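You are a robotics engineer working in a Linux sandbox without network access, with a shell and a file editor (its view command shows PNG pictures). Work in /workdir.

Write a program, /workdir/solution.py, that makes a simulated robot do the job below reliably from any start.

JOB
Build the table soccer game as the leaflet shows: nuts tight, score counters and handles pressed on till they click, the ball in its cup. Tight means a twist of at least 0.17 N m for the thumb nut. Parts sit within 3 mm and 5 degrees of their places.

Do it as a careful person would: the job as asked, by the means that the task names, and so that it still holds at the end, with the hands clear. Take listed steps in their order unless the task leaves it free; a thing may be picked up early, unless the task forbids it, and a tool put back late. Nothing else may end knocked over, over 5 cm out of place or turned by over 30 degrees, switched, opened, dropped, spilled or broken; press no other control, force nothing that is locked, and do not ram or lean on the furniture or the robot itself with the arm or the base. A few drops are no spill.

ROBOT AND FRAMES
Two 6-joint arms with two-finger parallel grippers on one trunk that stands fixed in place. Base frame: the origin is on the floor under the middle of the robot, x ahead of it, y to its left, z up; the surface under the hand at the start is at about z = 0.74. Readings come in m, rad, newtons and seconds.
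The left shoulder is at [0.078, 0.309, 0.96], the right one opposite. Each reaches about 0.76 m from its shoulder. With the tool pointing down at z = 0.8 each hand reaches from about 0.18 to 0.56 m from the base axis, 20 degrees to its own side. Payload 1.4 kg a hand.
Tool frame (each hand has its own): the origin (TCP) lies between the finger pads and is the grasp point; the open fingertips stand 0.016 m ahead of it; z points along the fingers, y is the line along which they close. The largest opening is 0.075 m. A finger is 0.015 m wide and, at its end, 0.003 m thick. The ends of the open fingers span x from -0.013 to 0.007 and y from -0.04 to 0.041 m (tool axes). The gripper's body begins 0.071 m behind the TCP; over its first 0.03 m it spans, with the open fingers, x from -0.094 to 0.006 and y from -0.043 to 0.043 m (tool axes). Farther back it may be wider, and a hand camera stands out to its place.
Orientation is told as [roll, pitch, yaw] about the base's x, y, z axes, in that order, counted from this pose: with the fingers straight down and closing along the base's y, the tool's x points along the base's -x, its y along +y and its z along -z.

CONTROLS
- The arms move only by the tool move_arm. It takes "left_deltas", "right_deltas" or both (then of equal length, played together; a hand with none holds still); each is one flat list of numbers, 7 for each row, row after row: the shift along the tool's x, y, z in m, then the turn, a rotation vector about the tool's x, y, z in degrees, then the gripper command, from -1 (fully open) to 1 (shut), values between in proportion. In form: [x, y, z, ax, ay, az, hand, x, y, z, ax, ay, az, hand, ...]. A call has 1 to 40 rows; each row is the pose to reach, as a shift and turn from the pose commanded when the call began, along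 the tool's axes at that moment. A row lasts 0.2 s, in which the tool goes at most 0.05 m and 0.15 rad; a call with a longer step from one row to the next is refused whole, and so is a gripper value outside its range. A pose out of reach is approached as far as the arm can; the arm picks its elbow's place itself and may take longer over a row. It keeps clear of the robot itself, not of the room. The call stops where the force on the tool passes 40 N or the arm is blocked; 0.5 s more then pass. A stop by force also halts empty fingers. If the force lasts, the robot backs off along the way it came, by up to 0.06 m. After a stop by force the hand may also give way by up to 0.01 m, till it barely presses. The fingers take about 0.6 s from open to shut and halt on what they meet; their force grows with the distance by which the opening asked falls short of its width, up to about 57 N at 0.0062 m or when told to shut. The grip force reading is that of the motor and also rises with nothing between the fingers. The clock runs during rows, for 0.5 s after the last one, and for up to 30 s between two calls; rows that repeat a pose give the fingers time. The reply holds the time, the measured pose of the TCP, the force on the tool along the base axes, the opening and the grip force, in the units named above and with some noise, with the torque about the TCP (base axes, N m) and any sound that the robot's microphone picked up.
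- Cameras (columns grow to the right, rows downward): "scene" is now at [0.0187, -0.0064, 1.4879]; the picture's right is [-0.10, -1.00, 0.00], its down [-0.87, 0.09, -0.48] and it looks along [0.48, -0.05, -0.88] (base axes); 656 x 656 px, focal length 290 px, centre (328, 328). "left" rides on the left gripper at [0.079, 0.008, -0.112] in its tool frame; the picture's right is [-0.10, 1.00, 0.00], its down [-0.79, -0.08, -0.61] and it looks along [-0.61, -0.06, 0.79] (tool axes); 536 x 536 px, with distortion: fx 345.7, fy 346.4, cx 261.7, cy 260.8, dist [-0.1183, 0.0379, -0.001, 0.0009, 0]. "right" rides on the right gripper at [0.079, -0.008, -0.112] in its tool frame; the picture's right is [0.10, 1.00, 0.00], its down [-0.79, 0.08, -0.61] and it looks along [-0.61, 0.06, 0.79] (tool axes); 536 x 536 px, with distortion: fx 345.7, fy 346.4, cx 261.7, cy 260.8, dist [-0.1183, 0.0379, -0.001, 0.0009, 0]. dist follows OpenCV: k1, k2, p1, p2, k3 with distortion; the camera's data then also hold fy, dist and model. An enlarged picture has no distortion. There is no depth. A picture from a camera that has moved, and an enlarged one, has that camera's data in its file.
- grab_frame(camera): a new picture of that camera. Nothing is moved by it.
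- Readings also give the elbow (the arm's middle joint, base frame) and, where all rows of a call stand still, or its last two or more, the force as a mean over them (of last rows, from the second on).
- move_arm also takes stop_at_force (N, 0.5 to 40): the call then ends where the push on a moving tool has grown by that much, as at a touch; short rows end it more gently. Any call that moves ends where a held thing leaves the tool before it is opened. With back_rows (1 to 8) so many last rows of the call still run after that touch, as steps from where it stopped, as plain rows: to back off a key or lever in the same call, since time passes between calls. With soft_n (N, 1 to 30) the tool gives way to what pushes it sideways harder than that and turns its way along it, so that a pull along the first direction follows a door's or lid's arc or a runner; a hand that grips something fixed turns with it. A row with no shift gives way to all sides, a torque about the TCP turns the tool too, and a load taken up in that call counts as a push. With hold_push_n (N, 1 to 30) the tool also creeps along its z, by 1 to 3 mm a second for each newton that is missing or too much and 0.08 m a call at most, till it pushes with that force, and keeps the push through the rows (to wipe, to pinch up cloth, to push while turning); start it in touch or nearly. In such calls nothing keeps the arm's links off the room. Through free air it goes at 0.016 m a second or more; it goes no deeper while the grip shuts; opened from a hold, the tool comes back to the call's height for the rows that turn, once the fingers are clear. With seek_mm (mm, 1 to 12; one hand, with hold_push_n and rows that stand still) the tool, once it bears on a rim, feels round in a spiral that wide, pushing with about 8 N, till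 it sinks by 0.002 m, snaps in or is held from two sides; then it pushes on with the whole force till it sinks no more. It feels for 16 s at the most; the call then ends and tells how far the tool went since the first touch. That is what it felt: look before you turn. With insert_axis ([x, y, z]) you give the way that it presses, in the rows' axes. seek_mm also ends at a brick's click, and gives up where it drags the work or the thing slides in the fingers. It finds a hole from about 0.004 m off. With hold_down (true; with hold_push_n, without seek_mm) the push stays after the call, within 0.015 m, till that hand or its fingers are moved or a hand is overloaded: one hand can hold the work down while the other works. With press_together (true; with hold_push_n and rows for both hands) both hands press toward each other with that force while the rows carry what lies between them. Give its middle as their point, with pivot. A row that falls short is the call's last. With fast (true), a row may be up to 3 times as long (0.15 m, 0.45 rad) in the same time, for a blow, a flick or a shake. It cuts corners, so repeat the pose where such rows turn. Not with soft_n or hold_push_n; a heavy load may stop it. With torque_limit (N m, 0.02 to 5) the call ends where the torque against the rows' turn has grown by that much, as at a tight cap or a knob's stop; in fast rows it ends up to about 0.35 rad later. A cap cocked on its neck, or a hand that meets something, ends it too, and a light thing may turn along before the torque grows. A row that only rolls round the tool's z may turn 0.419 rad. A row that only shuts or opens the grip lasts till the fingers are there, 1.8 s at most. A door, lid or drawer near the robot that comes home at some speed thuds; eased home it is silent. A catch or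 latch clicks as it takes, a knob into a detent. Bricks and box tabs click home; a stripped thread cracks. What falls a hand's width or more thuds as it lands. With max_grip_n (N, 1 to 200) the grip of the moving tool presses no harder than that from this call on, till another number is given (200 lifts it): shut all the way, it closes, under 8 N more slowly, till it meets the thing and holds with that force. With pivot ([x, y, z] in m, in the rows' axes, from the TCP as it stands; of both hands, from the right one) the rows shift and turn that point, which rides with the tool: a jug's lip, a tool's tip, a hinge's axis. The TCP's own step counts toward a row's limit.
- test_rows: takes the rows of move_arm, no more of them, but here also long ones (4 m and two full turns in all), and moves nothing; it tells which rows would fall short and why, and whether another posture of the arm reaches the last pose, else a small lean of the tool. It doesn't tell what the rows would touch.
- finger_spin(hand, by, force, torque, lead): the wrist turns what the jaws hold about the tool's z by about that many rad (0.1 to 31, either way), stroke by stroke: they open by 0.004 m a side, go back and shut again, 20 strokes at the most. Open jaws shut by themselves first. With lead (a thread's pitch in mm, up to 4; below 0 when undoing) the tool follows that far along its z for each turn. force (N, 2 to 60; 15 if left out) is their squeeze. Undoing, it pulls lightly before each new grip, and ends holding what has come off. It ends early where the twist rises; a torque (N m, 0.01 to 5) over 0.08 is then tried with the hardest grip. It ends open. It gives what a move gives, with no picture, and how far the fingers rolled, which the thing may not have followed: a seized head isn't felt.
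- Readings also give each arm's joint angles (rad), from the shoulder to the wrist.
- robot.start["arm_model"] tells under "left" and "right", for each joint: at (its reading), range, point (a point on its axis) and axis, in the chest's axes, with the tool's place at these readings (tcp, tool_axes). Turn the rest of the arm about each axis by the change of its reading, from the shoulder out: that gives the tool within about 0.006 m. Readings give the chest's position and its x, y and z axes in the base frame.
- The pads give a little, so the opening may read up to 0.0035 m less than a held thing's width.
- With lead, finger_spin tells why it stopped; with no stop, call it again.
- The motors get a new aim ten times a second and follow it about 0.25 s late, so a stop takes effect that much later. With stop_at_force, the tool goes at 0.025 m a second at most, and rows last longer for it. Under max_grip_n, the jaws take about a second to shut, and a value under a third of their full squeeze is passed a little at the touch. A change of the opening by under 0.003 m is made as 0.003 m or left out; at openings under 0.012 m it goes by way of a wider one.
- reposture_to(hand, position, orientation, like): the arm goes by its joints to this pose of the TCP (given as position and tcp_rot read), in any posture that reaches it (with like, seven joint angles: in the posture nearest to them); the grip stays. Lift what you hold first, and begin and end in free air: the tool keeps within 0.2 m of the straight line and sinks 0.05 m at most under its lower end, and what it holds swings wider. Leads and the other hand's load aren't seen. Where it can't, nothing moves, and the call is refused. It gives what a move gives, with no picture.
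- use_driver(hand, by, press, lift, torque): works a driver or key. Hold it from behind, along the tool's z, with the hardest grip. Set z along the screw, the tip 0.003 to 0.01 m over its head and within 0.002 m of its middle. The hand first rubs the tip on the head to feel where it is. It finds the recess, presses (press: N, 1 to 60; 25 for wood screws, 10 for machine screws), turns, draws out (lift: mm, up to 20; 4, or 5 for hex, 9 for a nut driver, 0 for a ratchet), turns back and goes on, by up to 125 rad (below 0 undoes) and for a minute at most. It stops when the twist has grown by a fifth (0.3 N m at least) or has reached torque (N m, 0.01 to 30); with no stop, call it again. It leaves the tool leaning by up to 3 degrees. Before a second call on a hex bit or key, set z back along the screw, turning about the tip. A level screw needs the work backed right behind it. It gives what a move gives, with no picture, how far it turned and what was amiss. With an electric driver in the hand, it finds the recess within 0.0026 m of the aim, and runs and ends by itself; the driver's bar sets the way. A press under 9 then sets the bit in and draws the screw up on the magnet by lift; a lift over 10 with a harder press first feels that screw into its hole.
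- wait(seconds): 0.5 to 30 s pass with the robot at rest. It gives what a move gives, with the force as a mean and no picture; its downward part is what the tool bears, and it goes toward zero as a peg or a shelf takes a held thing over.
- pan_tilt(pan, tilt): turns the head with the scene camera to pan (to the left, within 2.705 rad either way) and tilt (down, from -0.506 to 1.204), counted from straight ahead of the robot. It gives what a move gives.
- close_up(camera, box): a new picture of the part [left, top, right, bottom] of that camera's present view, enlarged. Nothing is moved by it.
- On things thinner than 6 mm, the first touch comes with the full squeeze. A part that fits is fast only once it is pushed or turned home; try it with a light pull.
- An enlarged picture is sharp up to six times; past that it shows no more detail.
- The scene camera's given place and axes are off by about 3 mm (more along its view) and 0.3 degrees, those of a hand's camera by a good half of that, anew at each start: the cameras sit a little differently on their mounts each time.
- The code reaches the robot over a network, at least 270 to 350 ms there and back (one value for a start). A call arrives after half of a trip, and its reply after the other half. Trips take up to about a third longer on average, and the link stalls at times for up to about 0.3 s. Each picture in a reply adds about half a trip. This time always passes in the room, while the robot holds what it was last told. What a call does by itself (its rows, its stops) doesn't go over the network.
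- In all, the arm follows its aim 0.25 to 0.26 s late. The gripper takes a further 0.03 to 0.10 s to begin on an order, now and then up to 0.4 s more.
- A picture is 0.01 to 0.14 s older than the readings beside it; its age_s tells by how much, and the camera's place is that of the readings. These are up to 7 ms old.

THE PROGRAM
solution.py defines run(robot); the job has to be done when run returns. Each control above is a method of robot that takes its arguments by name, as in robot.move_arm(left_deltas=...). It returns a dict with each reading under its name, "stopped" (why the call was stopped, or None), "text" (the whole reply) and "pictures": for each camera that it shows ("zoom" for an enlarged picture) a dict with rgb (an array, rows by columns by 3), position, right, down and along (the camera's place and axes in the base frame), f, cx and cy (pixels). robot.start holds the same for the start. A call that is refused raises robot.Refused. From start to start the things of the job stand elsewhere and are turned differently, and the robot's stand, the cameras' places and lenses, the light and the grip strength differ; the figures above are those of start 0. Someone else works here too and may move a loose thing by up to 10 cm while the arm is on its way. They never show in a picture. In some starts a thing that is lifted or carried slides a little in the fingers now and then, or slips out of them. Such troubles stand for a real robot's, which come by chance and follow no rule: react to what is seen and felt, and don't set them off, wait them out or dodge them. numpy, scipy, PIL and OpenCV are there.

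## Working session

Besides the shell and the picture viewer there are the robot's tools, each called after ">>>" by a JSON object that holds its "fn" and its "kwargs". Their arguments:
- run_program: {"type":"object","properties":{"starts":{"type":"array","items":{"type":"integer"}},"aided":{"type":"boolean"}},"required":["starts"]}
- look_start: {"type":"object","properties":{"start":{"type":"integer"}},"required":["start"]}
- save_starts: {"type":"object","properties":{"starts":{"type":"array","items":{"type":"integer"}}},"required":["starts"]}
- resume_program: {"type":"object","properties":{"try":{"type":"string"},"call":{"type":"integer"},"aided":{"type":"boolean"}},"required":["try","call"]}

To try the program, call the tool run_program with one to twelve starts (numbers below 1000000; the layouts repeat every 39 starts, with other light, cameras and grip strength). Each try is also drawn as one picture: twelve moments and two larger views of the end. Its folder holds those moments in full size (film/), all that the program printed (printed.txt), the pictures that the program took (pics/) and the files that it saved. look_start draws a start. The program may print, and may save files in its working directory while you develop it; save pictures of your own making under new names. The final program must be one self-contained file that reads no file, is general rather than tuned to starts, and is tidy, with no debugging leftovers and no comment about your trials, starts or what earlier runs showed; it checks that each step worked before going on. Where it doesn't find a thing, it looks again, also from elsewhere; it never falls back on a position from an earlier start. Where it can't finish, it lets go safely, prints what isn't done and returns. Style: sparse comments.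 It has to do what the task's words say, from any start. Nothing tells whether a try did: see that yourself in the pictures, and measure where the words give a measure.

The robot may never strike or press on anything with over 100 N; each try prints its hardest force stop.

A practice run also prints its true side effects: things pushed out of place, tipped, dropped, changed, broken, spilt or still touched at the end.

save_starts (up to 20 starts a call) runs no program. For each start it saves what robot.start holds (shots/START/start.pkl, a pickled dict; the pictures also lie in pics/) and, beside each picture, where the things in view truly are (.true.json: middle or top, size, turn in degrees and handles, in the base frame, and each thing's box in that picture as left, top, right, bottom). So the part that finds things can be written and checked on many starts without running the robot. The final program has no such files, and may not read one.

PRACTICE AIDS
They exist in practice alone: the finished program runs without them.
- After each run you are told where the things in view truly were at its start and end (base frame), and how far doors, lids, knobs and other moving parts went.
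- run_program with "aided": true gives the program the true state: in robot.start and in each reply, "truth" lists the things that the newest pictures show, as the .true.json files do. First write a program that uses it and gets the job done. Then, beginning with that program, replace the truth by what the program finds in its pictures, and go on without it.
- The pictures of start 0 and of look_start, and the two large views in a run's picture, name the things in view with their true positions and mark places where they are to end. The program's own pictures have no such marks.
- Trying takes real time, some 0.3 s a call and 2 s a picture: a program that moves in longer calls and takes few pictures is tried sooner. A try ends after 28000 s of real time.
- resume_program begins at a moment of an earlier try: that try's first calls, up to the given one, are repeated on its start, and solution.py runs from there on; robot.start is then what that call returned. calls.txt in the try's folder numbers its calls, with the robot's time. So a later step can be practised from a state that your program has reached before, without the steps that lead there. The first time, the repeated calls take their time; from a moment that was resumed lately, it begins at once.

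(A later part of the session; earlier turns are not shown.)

```bash
cd /workdir; cat src/i_plan.py; cat src/c_types.py
```

```text
# ---------------------------------------------------------------- choosing grips and stopovers

class Hop:
    """One carry: the hand, its pose on the thing, the openings at either end, and where the thing goes.

    stop counts among the stopovers and is negative at the end of the way; cost is that of the whole way.
    """

    def __init__(self, arm, grasp, width, openings, pose, stop, cost):
        self.arm, self.grasp, self.width, self.openings = arm, grasp, width, openings
        self.pose, self.stop, self.cost = pose, stop, cost


def tilt_of(T):
    return np.degrees(np.arccos(np.clip(-T[..., 2, 2], -1, 1)))


def efforts(arms, kind, poses):
    """For each pose of a thing, and each arm and grip in turn: how awkward that is, or inf."""
    costs = np.full((len(poses), len(arms), len(kind.grasps)), np.inf, np.float32)
    lowest = np.array([put(G, hand_at(round(width / MM) + 6).corners) for G, width in zip(kind.grasps, kind.widths)])
    attitudes, group = np.unique(np.round(poses[:, 2], 4) + 0.0, axis=0, return_inverse=True)
    for k, up in enumerate(attitudes):
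        askew = np.abs(kind.grasps[:, :3, 1] @ up[:3])
        usable = np.flatnonzero((askew < 0.3) & ((lowest @ up[:3]).min(1) + up[3] > TABLE + 1.2 * MM))
        rows = np.flatnonzero(group.ravel() == k)
        for part in np.array_split(rows, 1 + len(rows) * len(usable) // 30000):
            W = poses[part, None] @ kind.grasps[usable]
            for a, arm in enumerate(arms):
                slack = arm.slack(W)
                cost = kind.costs[usable] + 40 * askew[usable] ** 2 + (tilt_of(W) / 35) ** 2 + 1.2 * np.exp(-np.maximum(slack, 0) / 0.07)
                costs[part[:, None], a, usable] = np.where((slack > 0.035) & roomy(arm.side, W), cost, np.inf)
    return costs.reshape(len(poses), -1)


def widest(room, W, width):
    """The opening with which the hand fits round a thing here, and what the lack of space and earlier misses cost."""
    for margin, cost in ((16, 0), (10, 0.4), (6, 1)):
        opening = min(round(width / MM) + margin, 75)
        clear = room.around(hand_at(opening), W)
        if clear > 1.5 * MM:
            return opening * MM, cost + 0.5 * (clear < 4 * MM) + 1.2 * room.missed(W)
    return None, np.inf


def route(arms, room, thing, ends, stops=None, there=None):
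    """The first carry on the easiest way to one of the ends, or None.

    ends: poses and their costs. stops: poses to set it down in on the way, those it then lies in, and their costs.
    Costs are given for each pose, or for each pose and grip. there: the room at the ends, if it differs.
    """
    kind, count = thing.kind, len(ends[0])
    stops = stops or (np.zeros((0, 4, 4)), np.zeros((0, 4, 4)), np.zeros(0))
    start = thing.pose if thing.base else kind.settled(thing.pose)
    places = np.r_[[start], stops[1]], np.r_[ends[0], stops[0]]
    take, give = costs = [efforts(arms, kind, poses) for poses in places]
    give.T[:, :count] += np.transpose(ends[1])
    give.T[:, count:] += np.transpose(stops[2])
    finals, openings = places[1][:count, None] @ kind.grasps, {}
    for _ in range(1000):
        value = np.r_[np.zeros(count), np.full(len(stops[2]), np.inf)].astype(np.float32)
        for _ in range(5 if len(stops[2]) else 1):
            onward = give + value[:, None]
            total = take + onward.min(0) + 2
            value[count:] = total[1:].min(1)
        if np.isinf(total[0].min()):
            return None
        chain, at = [], 0
        while not chain or at > 0:
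            grip = total[at].argmin()
            to = onward[:, grip].argmin()
            chain += [(0, at, grip), (1, to, grip)]
            at = to - count + 1
        worse = 0
        for key in chain:
            if key not in openings:
                side, node, grip = key
                g = grip % len(kind.grasps)
                W = places[side][node] @ kind.grasps[g]
                opening, extra = widest(side and there or room, W, kind.widths[g])
                alike = np.argwhere(np.abs(finals - W).max((2, 3)) < 1e-6) if side and node < count else [(node, g)]
                for (n, g), a in itertools.product(alike, range(len(arms))):
                    openings[side, n, a * len(kind.grasps) + g] = opening
                    costs[side][n, a * len(kind.grasps) + g] += extra
                worse += extra
        if not worse:
            _, to, grip = chain[1]
            a, g = divmod(grip, len(kind.grasps))
            log("route", kind.name, len(chain) // 2, "hops", round(float(total[0].min()), 1), arms[a].side, len(openings), "checks", places[1][to][:2, 3] * 1000,
                "tilts", tilt_of(start @ kind.grasps[g]).round(), tilt_of(places[1][to] @ kind.grasps[g]).round())
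            return Hop(arms[a], kind.grasps[g], kind.widths[g], [openings[key] for key in chain[:2]], places[1][to], to - count, total[0].min())


def free_spots(kind, taken):
    """Ways to set a thing down clear of the taken cells: as placed, as it then lies, and how cramped."""
    space, rng = distance_from(taken), np.random.default_rng(0)
    P = GROUND[48:190:6, 70:440:6].reshape(-1, 3)
    P = P[space[cells(P)] > 0.015]
    outline = kind.body.p[::max(len(kind.body.p) // 60, 1)]
    placed = np.array([flat(0, 0, rad(yaw), 0) @ poise for yaw in range(0, 360, 15) for poise in kind.poises])
    lying = np.array([shifted(kind.settled(T), -Z * TABLE) for T in placed])
    way, at = rng.integers(len(placed), size=20000), rng.integers(len(P), size=20000)
    clear = space[cells(np.array([put(T, outline) for T in lying])[way] + P[at, None])].min(1)
    best = np.argsort(-np.minimum(clear, 0.04) - 0.025 * rng.random(len(clear)))[:160000 // len(kind.grasps)]
    best = best[clear[best] > 0.012]
    placed, lying = placed[way[best]], lying[way[best]]
    placed[:, :3, 3] += P[at[best]]
    lying[:, :3, 3] += P[at[best]]
    return placed, lying, np.maximum(0.04 - clear[best], 0) * 40 + 3 * norm(placed[:, 2, :3] - lying[:, 2, :3], axis=1)


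def touching(point, way, attitudes):
    """The poses, with these attitudes, in which the tip of the shut fingers meets a face that looks against the way."""
    corners = box(-12, 2, -3, 3, 16, 16)[0] * MM @ np.transpose(attitudes, (0, 2, 1))
    depths = corners @ way
    deepest = depths.max(1, keepdims=True)
    weights = np.exp((depths - deepest) / 0.002)
    contact = np.sum(corners * weights[..., None], 1) / weights.sum(1, keepdims=True)
    poses = np.tile(np.eye(4), (len(attitudes), 1, 1))
    poses[:, :3, :3], poses[:, :3, 3] = attitudes, point - contact - way * (deepest - contact @ way[:, None])
    return poses


def leaning(toward, swings, tilts):
    """Attitudes of the tool that point down and toward a level direction, at every roll."""
    return [turn(Z * swing) @ turn(np.cross(toward, Z) * tilt) @ turn(Z * roll) @ DOWN
            for tilt in rad(tilts) for swing in rad(swings) for roll in rad(range(0, 360, 15))]


def underside(poses, body):
    return (poses[..., 2, :3] @ body.corners.T).min(-1) + poses[..., 2, 3] - TABLE


def poke(arm, room, point, way):
    """The pose in which shut fingers can push hardest on a face that looks against the way, and how hard."""
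    hand = hand_at(0)
    if abs(way[2]) > 0.5:
        attitudes = leaning(X, range(0, 360, 60), (1, 8, 15))
    else:
        attitudes = leaning(way, (-25, -12, 0, 12, 25), (42, 50, 58, 66, 75))
    poses = touching(point, way, attitudes)
    poses = poses[(arm.slack(poses) > 0.08) & roomy(arm.side, poses) & (underside(poses, hand) > 0.02)]
    for force, T in sorted(((arm.strength(T, way), T) for T in poses), key=lambda offer: -offer[0] - 5 * (offer[1][:3, 2] @ way)):
        back = shifted(T, -0.02 * way)
        if arm.slack(back) > 0.05 and min(room.around(hand, shifted(T, -0.004 * way)), room.around(hand, back)) > 0.0025:
            return T, force
    return None, 0.0


def stroke(arms, room, centre):
    """The arm that can turn a nut farthest clockwise in one grip, and its poses about the nut's middle."""
    best = 1, None, None
    for arm, tilt in itertools.product(arms, (0, -7, 7, -14, 14, 21, 28, 33)):
        grasp = grasps((0, 0, 0), Y, 24.6, 1.5, tilts=[tilt])[0][0]
        poses = np.array([frame(R=turn(-Z * a)) @ grasp for a in rad(range(0, 360, 6))])
        W = frame(centre) @ poses
        fine = (arm.slack(W) > 0.06) & (arm.slack(frame(Z * 0.015) @ W) > 0.02) & roomy(arm.side, W)
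        if rad(6 * fine.sum() - 2 * abs(tilt)) > best[0]:
            fine[fine] = [room.around(hand_at(42), T) > 0.002 for T in W[fine]]
            order = np.roll(np.arange(len(fine)), -fine.argmin())
            for run in np.split(order, np.flatnonzero(~fine[order])):
                best = max(best, (rad(6 * len(run) - 2 * abs(tilt)), arm, poses[run[1:]]), key=lambda offer: offer[0])
    return best[1:]


def tow(arms, room, thing, fixed, taken):
    """A way to drag a thing under shut fingers to where it is easier to grip: the arm, its pose and the shift.

    The thing keeps off the fixed cells, and if it can off the taken ones.
    """
    kind, T, hand = thing.kind, thing.kind.settled(thing.pose), hand_at(0)
    shifts = np.array([turn(Z * a)[:, 0] * far for a in rad(range(0, 360, 12)) for far in np.arange(0.03, 0.22, 0.02)])
    ends = np.array([shifted(T, d) for d in shifts])
    swept = cells(put(T, kind.body.p[::max(len(kind.body.p) // 80, 1)]) + np.linspace(0.15, 1, 12)[:, None, None, None] * shifts[:, None])
    clear = distance_from(taken)[swept].min(2)
    beyond = np.maximum(REACH[cells(ends[:, :3, 3])] - 0.52, 0)
    costs = np.minimum(efforts(arms, kind, ends).min(1), 5 if REACH[cells(T[:3, 3])] > 0.5 else 100) + 15 * beyond + 6 * norm(shifts, axis=1)
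    costs += 50 * np.maximum(0.03 * min(1 + thing.doubts, 3) - clear[-1], 0) + 6 * np.mean(clear < 0.004, 0) + 100 * fixed[swept].any((0, 2))
    long = kind.body.high * np.eye(3)[kind.body.high.argmax()]
    middle = put(T, (kind.body.low + kind.body.high) / 2)
    middle[2] = put(T, kind.body.corners)[:, 2].max()
    offers = []
    for arm, share in itertools.product(arms, (0, -0.4, 0.4, -0.8, 0.8) if long.max() > 0.025 else (0,)):
        point = middle + T[:3, :3] @ long * share * [1, 1, 0]
        outward = unit((point - BASE[arm.side]) * [1, 1, 0])
        poses = touching(point + 0.002 * outward, -Z, leaning(outward, (-30, -15, 0, 15, 30), range(15, 68, 6)))
        for W in poses[(arm.slack(poses) > 0.03) & (underside(poses, hand) > middle[2] - TABLE - 0.003)]:
            offers.append((1.5 * abs(share) + tilt_of(W) / 40 + 0.03 / arm.slack(W) + room.missed(W), arm, W))
    offers = (offer for offer in sorted(offers, key=lambda offer: offer[0]) if room.around(hand, offer[2]) > 0.004)
    best = 50, None
    for extra, arm, W in itertools.islice(offers, 60):
        for i in np.argsort(costs)[:40]:
            end = shifted(W, shifts[i])
            if costs[i] + extra < best[0] and arm.slack(end) > 0.05 and roomy(arm.side, end) and all(
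                    room.around(hand, shifted(W, shifts[i] * t)) > 0.003 for t in (1, 0.75, 0.5, 0.25)):
                best = costs[i] + extra, (arm, W, shifts[i])
    return best[1]



# ---------------------------------------------------------------- kinds of things

CELL, CORNER, GRID = 0.0025, np.array([0.1, -0.7]), (300, 570)
CELLS = np.stack(np.meshgrid(*map(np.arange, GRID), indexing="ij"), -1) * CELL + CORNER
GROUND = np.dstack([CELLS, np.full(GRID, TABLE)])
HALF = {axis: turn(np.pi * v) for axis, v in zip("xyz", (X, Y, Z))}


TILTS = (-45, -35, -25, -15, -7, 0, 7, 15, 22, 28, 33)


def grasps(point, across, width, bite=4.0, cost=0.0, down=-Z, tilts=TILTS):
    """Tool poses in a body's frame that pinch it at a point, leaning away from the camera by each tilt."""
    found = []
    for y, tilt in itertools.product((across, -across), rad(tilts)):
        R = np.transpose([np.cross(y, down), y, down]) @ turn(Y * tilt)
        tip = np.array([-5 - 7 * np.clip(tilt / 0.5, -1, 1), 0, 16])
        sink = bite - (7 - abs(tip[0] + 5)) * abs(np.sin(tilt))
        found.append((frame((np.array(point) + down * sink - R @ tip) * MM, R), width * MM, cost))
    return found


def all_round(width, bite):
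    return [g for a in range(0, 180, 15) for g in grasps((0, 0, 0), turn(Z * rad(a))[:, 0], width, bite)]


class Kind:
    """A body, its coloured patches, the ways it can lie and be gripped, and the turns that leave it the same."""

    def __init__(self, name, body, patches, rests=((0, 0, 0),), twins=(), yaws=24, grips=(), squeeze=30, poises=((0, 0, 0),)):
        self.name, self.body, self.yaws, self.squeeze = name, body, yaws, squeeze
        self.patches = [(tint, body.solids if solids is None else [s * MM for s in solids]) for tint, solids in patches]
        self.tint = self.patches[0][0] if patches[0][1] is None else None
        self.paint = body if self.tint else Body(patches[0][1], step=100)
        mixes = [np.random.default_rng(0).dirichlet(np.full(s.size // 3, 6 / s.size), 200 // len(self.patches[0][1]))
                 @ s.reshape(-1, 3) for s in self.patches[0][1]]
        self.dots = np.concatenate(mixes)
        self.twins = [np.eye(4)] + [frame(R=R) for R in twins]
        self.rests, self.poises = ([frame(Z * -(body.corners @ turn(rad(w))[2]).min(), turn(rad(w))) for w in turns]
                                   for turns in (rests, poises))
        self.radius = norm(body.corners, axis=1).max()
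        grips = [g for g in grips if hand_at(round(g[1] / MM) + 1).distance(put(inv(g[0]), body.p)).min() > 0]
        self.grasps, self.widths, self.costs = (np.array([g[i] for g in grips]) for i in range(3))

    def settled(self, T):
        """The nearest pose in which it lies on the table."""
        rest = max((rest @ S for rest in self.rests for S in self.twins), key=lambda rest: rest[2, :3] @ T[2, :3])
        R = T[:3, :3] @ rest[:3, :3].T
        return flat(*T[:2, 3], np.arctan2(R[1, 0] - R[0, 1], R[0, 0] + R[1, 1])) @ rest

    def headings(self, rest):
        up = self.rests[rest][2, :3]
        repeats = sum(np.allclose(S[:3, :3] @ up, up) for S in self.twins)
        return np.arange(max(self.yaws // repeats, 1)) * 2 * np.pi / self.yaws

    @functools.lru_cache(600)
    def stencils(self, rest, yaw):
        """For each colour: its height, and weights that favour it on the body and not beside it."""
        T, half, result = flat(0, 0, yaw, 0) @ self.rests[rest], int(self.radius / CELL) + 5, []
        for tint, solids in self.patches:
            mask, solids = np.zeros((2 * half + 1,) * 2, np.uint8), [put(T, s.reshape(-1, 3)) for s in solids]
            for s in solids:
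                cv2.fillConvexPoly(mask, cv2.convexHull(np.int32((s[:, 1::-1] / CELL + half) * 8)), 1, shift=3)
            band = cv2.dilate(mask, np.ones((7, 7))) - cv2.dilate(mask, np.ones((3, 3)))
            level = 0.75 * np.median([s[:, 2].max() for s in solids]) + 0.25 * min(s[:, 2].min() for s in solids)
            result.append((tint, round(level / 0.005) * 0.005, np.float32(mask / mask.sum() - 0.8 * band / band.sum()) / len(self.patches)))
        return result


def rod_kind(team, men):
    painted, plain = rod_solids(men)
    grips = [g for y in MEN[men] for g in grasps((0, y, 0), X, 10, 4, abs(y - 10) / 100)]
    grips += [g for y in np.convolve(MEN[men], [0.5, 0.5], "valid") for down in (X, -X) for g in grasps((0, y, 0), Z, 6, 3.5, 0.5, down)]
    return Kind(f"{team.__name__} {'attack' if men == 3 else 'defense'} rod", Body(painted + plain),
                [(team, painted)], [(0, 86, 0), (0, -86, 0), (0, 0, 0)], yaws=120, grips=grips)


def counter_kind(team):
    painted, plain = counter_solids()
    grips = grasps((0, 0, 6), X, 13.8, 3.5)
    grips += [g for y in (-33, 0, 33) for g in grasps((0, y, 11.8), Z, 23.7, 4, abs(y) / 100, X)]
    for T, width, cost in grasps((0, 0, 0), Y, 70.8, 0, 1.5, X, (-45, -38, -30, 30, 38, 45)):
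        tips = put(T, np.array([(-12, 0, 16), (2, 0, 16)]) * MM)
        if T[2, 2] < 0:
            grips.append((shifted(T, [5.3 * MM - tips[:, 0].max(), 0, 11.8 * MM - tips[:, 2].min()]), width, cost))
    body = Body(painted + plain, [e for y in (42, -42) for z in (-0.1, 9.9) for e in circle(3.1, (0, y, z))], step=3)
    return Kind(f"{team.__name__} score counter", body, [(team, painted)], [(0, 90, 0), (0, 0, 0)], [HALF["z"]], 48, grips, 50,
                [(0, lean, 0) for lean in (0, 90, 12, 20, 27)])


def goal_kind():
    """Besides the grip that sets it in, it has some on its side walls, clear of the flanges, that can right it."""
    grips = grasps((0, 0, 12), X, 30, 6)
    for side, lean in itertools.product((1, -1), rad(range(0, 181, 15))):
        for T, width, cost in grasps((0, 0, 0), Y, 60, 0, 1.5, -turn(Y * lean * side)[:, 2], [0]):
            tips = put(T, np.array([(-12, 0, 16), (2, 0, 16)]) * MM)
            grips.append((shifted(T, [side * (3.5 * MM - (side * tips[:, 0]).min()), 0, 0.003 * np.cos(lean) - tips[:, 2].mean()]), width, cost))
    rests = [(0, 0, 0), (0, 90, 0), (0, -90, 0), (180, 0, 0)]
    return Kind("goal", goal_body(), [(white, None)], rests, grips=grips, squeeze=20, poises=rests[:1] + rests[:3])


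def rack_kinds():
    walls = mirrored(slotted_wall(90, RACKED, 42, 49), 1) + mirrored([box(31, 40, -83, 83, 0, 7)], 0)
    rods = [[[s + [x, 0, 45] for s in group] for group in rod_solids(men)] for x, men in zip(RACKED, (3, 2, 2, 3))]
    full = Body(walls + [s for rod in rods for group in rod for s in group], step=5)
    patches = [(blue, rods[0][0] + rods[1][0]), (red, rods[2][0] + rods[3][0])]
    return Kind("rack", Body(walls), patches), Kind("rack", full, patches, yaws=60)


RACKED = (-67.5, -22.5, 22.5, 67.5)
SPUN = [turn(Z * rad(a)) for a in range(15, 360, 15)]
RACK, FULL_RACK = rack_kinds()
PITCH = [box(-98, 98, -42, 42, 14.1, 14.4)] + mirrored([box(-138, 138, 42, 83, 14.1, 14.4)], 1)
CASE = Kind("case", case_body(), [(green, PITCH), (red, [box(-132, -100, -39, 39, 13, 14)]),
                                  (blue, [box(100, 132, -39, 39, 13, 14)])], yaws=60, squeeze=57,
            grips=[g for x, y, z in itertools.product((-67, 0, 67), (-89, 89), (34, 52))
                   for g in grasps((x, y, z), Y, 15, 8, abs(x) / 200 + (z - 34) / 30, tilts=TILTS[2:-2])])
GOAL = goal_kind()
RODS = [rod_kind(blue, 3), rod_kind(blue, 2), rod_kind(red, 2), rod_kind(red, 3)]
RAIL = Kind("side rail", Body([box(-150, 150, -9, 9, -6, 6)],
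                              [e for x in (132, -132) for z in (6.05, -6.05) for e in circle(3.7, (x, 0, z))]),
            [(brown, None)], twins=HALF.values(), yaws=90, squeeze=57,
            grips=[(G, width, (x / 130) ** 2 + 1.5 * (x * G[0, 0] < 40))
                   for x in (-100, -68, -34, 0, 34, 68, 100) for G, width, _ in grasps((x, 0, 0), Y, 18, 4)])
NUT = Kind("thumb nut", Body([lathe([(-6, 11.6), (-5, 12.3), (4.5, 12.3), (6, 11)], sides=24)],
                             circle(3.35, (0, 0, 6.05)) + circle(3.35, (0, 0, -6.05)), step=2),
           [(dark, None)], twins=SPUN, yaws=1, grips=all_round(24.6, 3.5))
RING = Kind("ring", Body([lathe([(-5, 16.5), (5, 16.5)], sides=24)], circle(8, (0, 0, 5.05)), step=2), [(dark, None)], yaws=1)
HANDLE = Kind("handle", Body([lathe([(-31, 8.6), (-27.7, 10.84), (27.7, 10.84), (31, 8.6)], axis=1, sides=8)],
                             circle(3.1, (0, -31.05, 0), 1), step=2),
              [(dark, None)], squeeze=57, grips=grasps((0, 0, 0), X, 20, 7) + grasps((0, 0, 0), Y, 62, 7, 0.6))
COUNTERS = [counter_kind(red), counter_kind(blue)]
BALL = Kind("ball", Body([sphere(11.1, (0, 0, 0), 24)], step=2), [(orange, None)], twins=SPUN, yaws=1,
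            grips=all_round(22, 5), squeeze=15)
LOOSE = {GOAL: 2, RAIL: 2, HANDLE: 4, NUT: 4, RING: 1, BALL: 1, COUNTERS[0]: 1, COUNTERS[1]: 1}
```

```bash
cd /workdir; cat src/j_hands.py
```

```text
# ---------------------------------------------------------------- handling things

def hollow(kind, view, T, end, others):
    """Whether the goal's side or the handle's end that faces the camera is the open one; None if that is unclear."""
    if kind is GOAL:
        P = np.array([(15 * end, y, z) for y in range(-16, 17, 2) for z in range(-18, -3)]) * MM
    else:
        P = np.array([(x / 2, 31 * end, z / 2) for x in range(-12, 13) for z in range(-12, 13)]) * MM
    if view.shows(put(T, P), others).mean() < 0.9:
        return None
    colours = view.sample(view.pixels(put(T, P)))
    if kind is GOAL:
        rg, gb, light = ratios(colours)
        return np.median(rg + gb) > 0.2 * np.percentile(light, 90) / np.percentile(light, 20)
    grey = cv2.GaussianBlur(colours.mean(-1).reshape(25, 25), (0, 0), 1.5).ravel() + 1
    darkest = grey[norm(P[:, ::2], axis=1) < 0.004].min() / np.median(grey)
    return None if 0.62 < darkest < 0.82 else darkest < 0.82


class Hands(Scene):
    """Finding, taking, carrying and setting down."""

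    def taken(self, *but):
        return footprint(self.bodies(*but)) | ~self.table | (self.heights > 0)

    def measure(self, thing, views, spread, T=None):
        """Fits a thing's pose. Its apparent size, which blur and shadows falsify, counts for little."""
        T = thing.pose if T is None else T
        ray = T[:3, :3].T @ (T[:3, 3] - views[0].pose[:3, 3]) * 0.35 * MM / thing.kind.radius
        wide = spread + np.pad(np.outer(ray, ray), (0, 3))
        others = self.bodies(thing)
        found = fit(views, thing.body, T, wide, others, thing.kind.tint, 0.4)
        likeness, found.shown = views[0].likeness(thing.kind, found.pose, others)
        found.score = np.sqrt(found.edges * min(likeness / 0.7, 1))
        found.pose = nudge(T, spread @ np.linalg.solve(wide, gap(T, found.pose)))
        log("  fit", thing.kind.name, mmd(gap(T, found.pose)), round(found.score, 2), '=', round(found.edges, 2), round(likeness, 2), round(found.count))
        return found

    def check(self, thing, views):
        """Whether a thing at rest shows about where it should; its pose is then corrected."""
        racked = thing.kind in RODS and thing.base is not None and thing.pose[2, 2] > 0.7
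        for mm in (2.5, 8):
            spread = resting(thing.pose, mm, mm * (thing.kind.yaws > 1) * min(0.04 / thing.kind.radius, 1), 1.2)
            found = self.measure(thing, views, spread + racked * loose(0, [0, 2 * mm, 0]))
            if found.score > max(0.58 - 0.08 * thing.doubts, 0.42):
                roll = gap(thing.pose, found.pose)[4] * racked
                thing.move(nudge(found.pose, [0, 0, 0, 0, -roll, 0]), thing.base)
                if found.score > 0.8:
                    thing.doubts = min(thing.doubts, 2)
                return True
        return False

    def hunt(self, kind, around):
        """Searches ever farther from a point for a thing of this kind that is not yet known."""
        views, ghosts = [], []
        for radius, least in ((0.04, 0.25), (0.12, 0.2), (0.28, 0.17), (1.5, 0.12)):
            wanted = (norm(CELLS - around[:2], axis=2) < radius + kind.radius) & (distance_from(self.table) < 0.02) & (REACH < 0.8)
            bases = [(base, floors) for base, floors in ((self.case, (0.015, 0.025, 0.06, 0.07)), (self.rack, (0.01, 0.05)))
                     if (wanted & footprint([(base.body, base.pose)])).any()]
            for rank, arm in enumerate(self.nearest(around)):
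                new = list(self.sweep(arm, wanted, 10, views, 0.25 if radius + kind.radius < 0.1 else 0.31))
                views += new
                if not views or rank and not new:
                    continue
                offers = [offer for base, floors in [(None, (0.0,)), *bases]
                          for offer in self.candidates(Chart(views, self.bodies(), base), kind, 4 if base else 12, floors=floors)]
                for worth, thing in sorted(offers, key=lambda offer: -offer[0]):
                    place = thing.pose[:3, 3]
                    log("  offer", kind.name, place * 1000, round(np.degrees(yaw_of(thing.pose))), round(worth, 2), bool(thing.base))
                    if worth > least and norm((place - around)[:2]) < radius + 0.015 and all(norm(place - p) > 0.008 for p in ghosts):
                        self.things.append(thing)
                        if thing.base is None or self.locate(thing):
                            log("found", kind.name, thing.pose[:3, 3] * 1000, round(np.degrees(yaw_of(thing.pose))), round(worth, 2))
                            return thing
                        self.things.remove(thing)
                        ghosts.append(place)
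        raise Trouble(f"a {kind.name} was not found")

    def locate(self, thing):
        """Measures from two sides a thing that may lie at any height and slant. False if it does not show."""
        views = self.overlook(thing.pose[:3, 3], 0.24, 2)
        found = self.measure(thing, views, resting(thing.pose, 6, 4 * (thing.kind.yaws > 1), 8, 8))
        if found.score > 0.5:
            thing.move(found.pose, thing.base)
        return found.score > 0.5

    def recover(self, thing):
        """Forgets a thing that is not where it was thought to be, and finds it again."""
        if thing is not self.case and not thing.fast:
            self.things.remove(thing)
            self.hunt(thing.kind, thing.pose[:3, 3]).doubts = thing.doubts + 1

    def find_case(self):
        case = self.case
        for distance in (0.3, 0.4, 0.45):
            views = self.overlook(case.pose[:3, 3], distance)
            best = self.measure(case, views, resting(case.pose, 8, 4))
            if best.score < 0.72:
                best = max(best, find_landmark(views[0], CASE), key=lambda found: found.score)
            if best.score > 0.55:
                return case.move(CASE.settled(best.pose))
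        raise Trouble("the case was not found")

    def face(self, thing):
        """Looks from the side to learn which way round a goal or a handle lies."""
        axis, middle, room = int(thing.kind is HANDLE), thing.pose[:3, 3], self.room()
        if abs(thing.pose[2, axis]) > 0.7:
            thing.faced = True
            return
        yaws = np.degrees(np.arctan2(*thing.pose[1::-1, axis])) + np.array([0, -20, 20, -40, 40])
        offers = [(arm, T) for distance in (0.22, 0.3) for arm in self.nearest(middle)
                  for T in arm.viewpoints(middle, distance, (45, 55), np.r_[yaws, yaws + 180])]
        offers = ((arm, T) for arm, T in offers if room.around(hand_at(75), T) > 0.015 and self.headroom(T, hand_at(75).corners) > -0.07)
        for arm, T in itertools.islice(offers, 0, 30, 5):
            arm.opening = OPEN
            self.travel(arm, T)
            view = self.look(arm, thing.box(0.015))
            if not self.check(thing, [view]):
                break
            end = np.sign(put(inv(thing.pose), view.pose[:3, 3])[axis])
            opened = hollow(thing.kind, view, thing.pose, end, self.bodies(thing))
            log("  face", thing.kind.name, end, opened)
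            if opened is not None:
                thing.move(thing.pose @ frame(R=HALF["z"]) if opened == (end > 0) else thing.pose, thing.base)
                thing.faced = True
                return
        self.recover(thing)

    def take(self, thing, hop):
        """Grips a thing. False if it lay elsewhere than thought, so that the grip has to be chosen anew."""
        arm, planned = hop.arm, thing.pose
        arm.opening = OPEN
        self.travel(arm, arm.lifted(planned @ hop.grasp, 0.06))
        if not self.check(thing, [self.look(arm, thing.box(0.02))]):
            self.misses.append(planned @ hop.grasp)
            self.recover(thing)
            return False
        if norm(thing.box() - put(planned, put(inv(thing.pose), thing.box())), axis=1).max() > 0.008:
            return False
        arm.opening = hop.openings[0]
        play, rise = (arm.opening - hop.width) / 2, put(thing.pose, thing.body.corners)[:, 2].max() + 0.003
        rise = max(rise - put(thing.pose @ hop.grasp, hand_at(75).corners)[:, 2].min(), 0.008)
        arm.glide(arm.lifted(thing.pose @ hop.grasp, rise + 0.009), 0.7, rest=0)
        bias = np.zeros(3)
        for _ in range(6):
            W = shifted(thing.pose @ hop.grasp, Z * rise)
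            arm.peck(shifted(W, -bias), -Z)
            bias += 0.8 * (arm.pose - W)[:3, 3]
            self.check(thing, [self.look(arm, thing.box(0.01))])
            miss = gap(shifted(thing.pose @ hop.grasp, Z * rise), arm.pose)
            log("  hover", mmd(miss))
            if abs(miss[1]) < max(play - 0.002, 0.0008) and norm(miss[[0, 2]]) < 0.004:
                break
        W = thing.pose @ hop.grasp
        arm.peck(shifted(W, Z * rise - bias), -Z, rise)
        log("  at grasp", mmd(gap(W, arm.pose)))
        if 0.0012 < -gap(W, arm.pose)[2] < 0.006:
            arm.ramp(arm.aim + arm.reading_for(W) - arm.q)
            log("  at grasp again", mmd(gap(W, arm.pose)))
        if arm.pose[2, 3] - W[2, 3] < 0.004:
            arm.shut(max_grip_n=thing.kind.squeeze)
            log("  width", arm.width * 1000, hop.width * 1000, mmd(gap(W, arm.pose)))
            if hop.width - 0.005 < arm.width < hop.width + 0.0035:
                slid = gap(np.eye(4), inv(arm.pose) @ W) * [1, 0, 1, 0, 1, 0]
                thing.move(arm.pose @ nudge(np.eye(4), slid) @ inv(hop.grasp), arm)
                thing.gripped, thing.rested, thing.doubts = thing.local, planned, 0
                return True
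        thing.doubts += 1
        self.misses.append(W)
        self.let_go(arm, hop.openings[0])
        if thing.base is None:
            self.recover(thing)
        return False

    def let_go(self, arm, opening):
        arm.relax()
        arm.grip(opening)
        arm.glide(arm.lifted(arm.pose, 0.035), 0.4, rest=0)

    def feel(self, thing, views):
        """Measures how a thing sits in the hand."""
        arm = thing.base
        pinch = inv(thing.gripped) @ frame(PAD)
        J = np.kron(np.eye(2), pinch[:3, :3])
        J[:3, 3:] = np.cross(np.eye(3), pinch[:3, 3]) @ pinch[:3, :3]
        near, far = (J @ loose([mm, 1, mm], [0.7, degrees, 1]) @ J.T for mm, degrees in ((1.5, 1.5), (5, 6)))
        found = self.measure(thing, views, near, arm.pose @ thing.gripped)
        if found.score < 0.7:
            slipped = self.measure(thing, views, far)
            if slipped.score > found.score + 0.06:
                found, thing.gripped = slipped, inv(arm.pose) @ slipped.pose
        if found.score > 0.45:
            thing.move(found.pose, arm)

    def lay(self, thing, pose, opening):
        arm = thing.base
        self.travel(arm, arm.lifted(pose @ inv(thing.local), 0.02))
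        if arm.width < 0.002:
            raise Trouble(f"the {thing.kind.name} was dropped")
        self.feel(thing, [self.look(arm, thing.box(0.005))])
        arm.glide(shifted(pose @ inv(thing.local), -Z * 0.003), 0.25, free=False)
        log("  laid", mmd(gap(pose, thing.pose)))
        thing.move(thing.kind.settled(thing.pose))
        thing.faced &= thing.kind is not GOAL or thing.pose[2, :3] @ thing.rested[2, :3] > 0.7
        self.let_go(arm, opening)

    def put_down(self, thing):
        """Lays the thing in a hand on a free spot nearby, as low as the fingers allow."""
        arm, room = thing.base, self.room(thing)
        placed, _, costs = free_spots(thing.kind, self.taken(thing))
        rises = np.maximum(-underside(placed @ inv(thing.local), arm.hand), 0)
        placed[:, 2, 3] += rises
        W = placed @ inv(thing.local)
        costs = costs + tilt_of(W) / 20 + 3 * norm((W - arm.pose)[:, :3, 3], axis=1) + 300 * rises
        for i in np.argsort(costs):
            if arm.slack(W[i]) > 0.05 and roomy(arm.side, W[i]):
                opening = widest(room, W[i], arm.width)[0]
                if opening:
                    return self.lay(thing, placed[i], opening)
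        raise Trouble(f"there is no room for the {thing.kind.name}")

    def regroup(self):
        """Frees the hands after a mishap, and looks for what may have moved."""
        for arm in self.arms:
            if self.load(arm) is None and self.headroom(arm.pose, arm.hand.corners) < -0.01:
                self.let_go(arm, arm.opening)
        for arm in self.arms:
            thing = self.load(arm)
            if thing and arm.holding():
                self.put_down(thing)
            elif thing:
                self.recover(thing)
        for thing in self.things:
            thing.doubts = min(thing.doubts, 3)
        self.find_case()

    def haul(self, arm, poses, force):
        """Drags what the hand grips, and adds what the load holds back to the commands. False if it sticks."""
        arm.ramp(arm.aim + arm.effort(arm.q, force))
        came = all(arm.ramp(arm.reading_for(T) + arm.aim - arm.q, 3) and norm((arm.pose - T)[:3, 3]) < 0.028 for T in poses)
        arm.relax()
        return came

    def fetch(self, thing):
        """Drags a thing that no hand can grip where it lies."""
        fixed = footprint([(t.body, t.pose) for t in self.things if t.kind in (CASE, RACK, RING)]) | (distance_from(self.table) > 0.02)
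        plan = tow(self.arms, self.room(thing), thing, fixed, self.taken(thing))
        if plan is None:
            return False
        (arm, W, shift), planned = plan, thing.pose
        log("tow", thing.kind.name, arm.side, W[:3, 3] * 1000, tilt_of(W).round(), shift * 1000)
        arm.opening = OPEN
        self.travel(arm, arm.lifted(W, 0.04))
        self.misses.append(W)
        if not self.check(thing, [self.look(arm, thing.box(0.02))]):
            self.recover(thing)
            return True
        W = shifted(W, (thing.pose - planned)[:3, 3])
        arm.grip(0)
        arm.glide(shifted(W, -Z * MM), 0.2, free=False)
        aims = arm.bear(arm.line(W, shifted(W, shift), 0.2), 2 * unit(shift) - 5 * Z)
        arm.ramp(aims[0], 6)
        arm.send(aims + aims[-1:])
        log("  towed", mmd(gap(shifted(W, shift), arm.pose)))
        thing.move(shifted(thing.pose, (arm.pose - W)[:3, 3] * [1, 1, 0]))
        self.let_go(arm, 0)
        self.recover(thing)
        return True

    # ------------------------------------------------------------ fitting parts into the case

    def sight(self, arm, thing):
        """Measures the case, and a thing in the hand, in the same pictures."""
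        views = [self.look(arm), self.look(arm, thing.box(0.02))]
        for mm in (1.5, 8):
            found = self.measure(self.case, views, loose(mm, [0.4, 0.4, mm / 3]))
            if found.score > 0.72:
                self.case.move(found.pose)
                break
        if found.score < 0.4 and found.shown > 0.25 or found.edges < 0.5 and found.count > 25:
            raise Trouble("the case is not where it was")
        if thing.base is arm and arm.width > 0.002:
            self.feel(thing, views[::-1])
        return views

    def enter(self, thing, seat, local):
        """Lines the thing in the hand up with a seat, and pecks at it till it has found its way in."""
        def peck(aside, depth):
            W = shifted(self.case.pose @ local, aside) @ inv(thing.local)
            arm.peck(frame(W[:3, 3] - bias[0], turn(-bias[1]) @ W[:3, :3]), way, depth)
            miss, twist = (arm.pose - W)[:3, 3], rotvec(arm.pose[:3, :3] @ W[:3, :3].T)
            bias[:] += 0.3 * np.array([miss - way * (miss @ way), way * (twist @ way)]) if depth else 0.7 * np.array([miss, twist])
            self.sight(arm, thing)
            off = (thing.pose - self.case.pose @ local)[:3, 3]
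            log("  peck", round(depth * 1000), "sunk", round((off @ way + seat.depth) * 1000, 1), "track", miss * 1000, "off", mmd(gap(self.case.pose @ local, thing.pose)))
            return off @ way + seat.depth, norm((off - way * (off @ way)) @ (self.case.pose @ seat.local)[:3, :3] / seat.leeway[:3] / MM)

        def hopeless():
            return arm.width < 0.002 or arm.slack(self.case.pose @ local @ inv(thing.local)) < 0

        arm, bias, way = thing.base, np.zeros((2, 3)), self.case.pose[:3, :3] @ seat.way
        self.sight(arm, thing)
        for _ in range(3):
            if hopeless() or peck(-way * (seat.depth + 0.003), 0)[1] < 0.8:
                break
        for attempt in range(14):
            if hopeless():
                return False
            aside = MM * np.sqrt(max(attempt - 2, 0)) * 0.9 * turn(way * 2.4 * attempt) @ self.case.pose[:3, 0]
            sunk, astray = peck(aside - way * seat.depth, seat.catch + 0.004)
            if sunk > seat.catch and astray < (2 if seat.depth else 0.8):
                return True
        return False

    def slide(self, thing, seat, local):
        """Slides the thing in the hand on to its place, and shakes it where it sticks. False if it stays stuck."""
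        arm, bias, way = thing.base, np.zeros(3), self.case.pose[:3, :3] @ seat.way
        for attempt in range(6):
            miss = (thing.pose - self.case.pose @ local)[:3, 3]
            log("  slide", round(-miss @ way * 1000, 1), mmd(gap(self.case.pose @ local, thing.pose)))
            home = -miss @ way < seat.spare + 0.0003 * (attempt - 1)
            if home or attempt == 5 or arm.width < 0.002:
                return home
            bias += 0.7 * (miss - way * (miss @ way)) * (attempt > 0)
            W = self.case.pose @ local @ inv(thing.local)
            back = np.clip(seat.depth + miss @ way - seat.catch, 0, 0.005)
            eased = [shifted(W, way * (miss @ way - back) - bias)] * (attempt > 1)
            poses = [arm.pose, *eased, shifted(W, -bias)]
            aims = arm.leading([q for A, B in zip(poses, poses[1:]) for q in arm.line(A, B, 0.12)])
            push = arm.effort(arm.q, way * (attempt + 1) * (0.7 - 0.6 * way[2]))
            shake = [RUN_UP * 0.3 * attempt * np.array([1, 0, 0, 0, 1, 1]) * s for s in (1, 1, -1, -1, 1, 1, -1, -1, 0) if attempt > 1]
            arm.send(aims + [aims[-1] + push + s for s in shake + [0, 0]])
            if (W - arm.pose)[:3, 3] @ way > seat.spare:
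                self.sight(arm, thing)

    def press(self, loads, limit):
        """Pushes ever harder with each arm along its way, up to a limit. True once something clicks."""
        starts, first, ways = {arm: arm.pose for arm in loads}, next(iter(loads)), np.array(list(loads.values()))
        clicks, leads = first.clicks, {arm: np.clip(arm.aim - arm.q, -1.2 * RUN_UP, 1.2 * RUN_UP) for arm in loads}
        for force in np.r_[1, 2, 4, np.arange(6, limit, 3), limit, limit]:
            moved = np.array([(arm.strained - starts[arm])[:3, 3] for arm in loads])
            along = np.sum(moved * ways, 1, keepdims=True)
            astray = moved - ways * along
            if first.clicks > clicks or norm(astray, axis=1).max() > 0.01 or np.abs(along).max() > 0.03:
                break
            postures = {arm: arm.reading_for(shifted(starts[arm], shift)) for arm, shift in zip(loads, ways * along.mean() - astray)}
            aims = {arm: q + leads[arm] + arm.effort(q, loads[arm] * force) for arm, q in postures.items()}
            rows = 2 + int(max(np.abs(aim - arm.aim).max() for arm, aim in aims.items()) / 0.03)
            if not drive({arm: [*np.linspace(arm.aim, aim, rows + 1)[1:], aim] for arm, aim in aims.items()}):
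                break
            log("  press", round(force, 1), [((arm.strained - starts[arm])[:3, 3] * 1000, arm.reply[arm.side + "_contact_force"]) for arm in loads])
        else:
            if first.clicks == clicks and limit < 30:
                drive({arm: [arm.aim] * 15 for arm in loads}, hold_push_n=30, press_together=len(loads) > 1)
                log("  held", [((arm.strained - starts[arm])[:3, 3] * 1000, arm.reply[arm.side + "_contact_force"]) for arm in loads], first.reply["text"][:300])
                for arm in loads:
                    arm.anchor()
        drive({arm: list(np.linspace(arm.aim, arm.q, 7)[1:]) for arm in loads})
        return first.clicks > clicks
```

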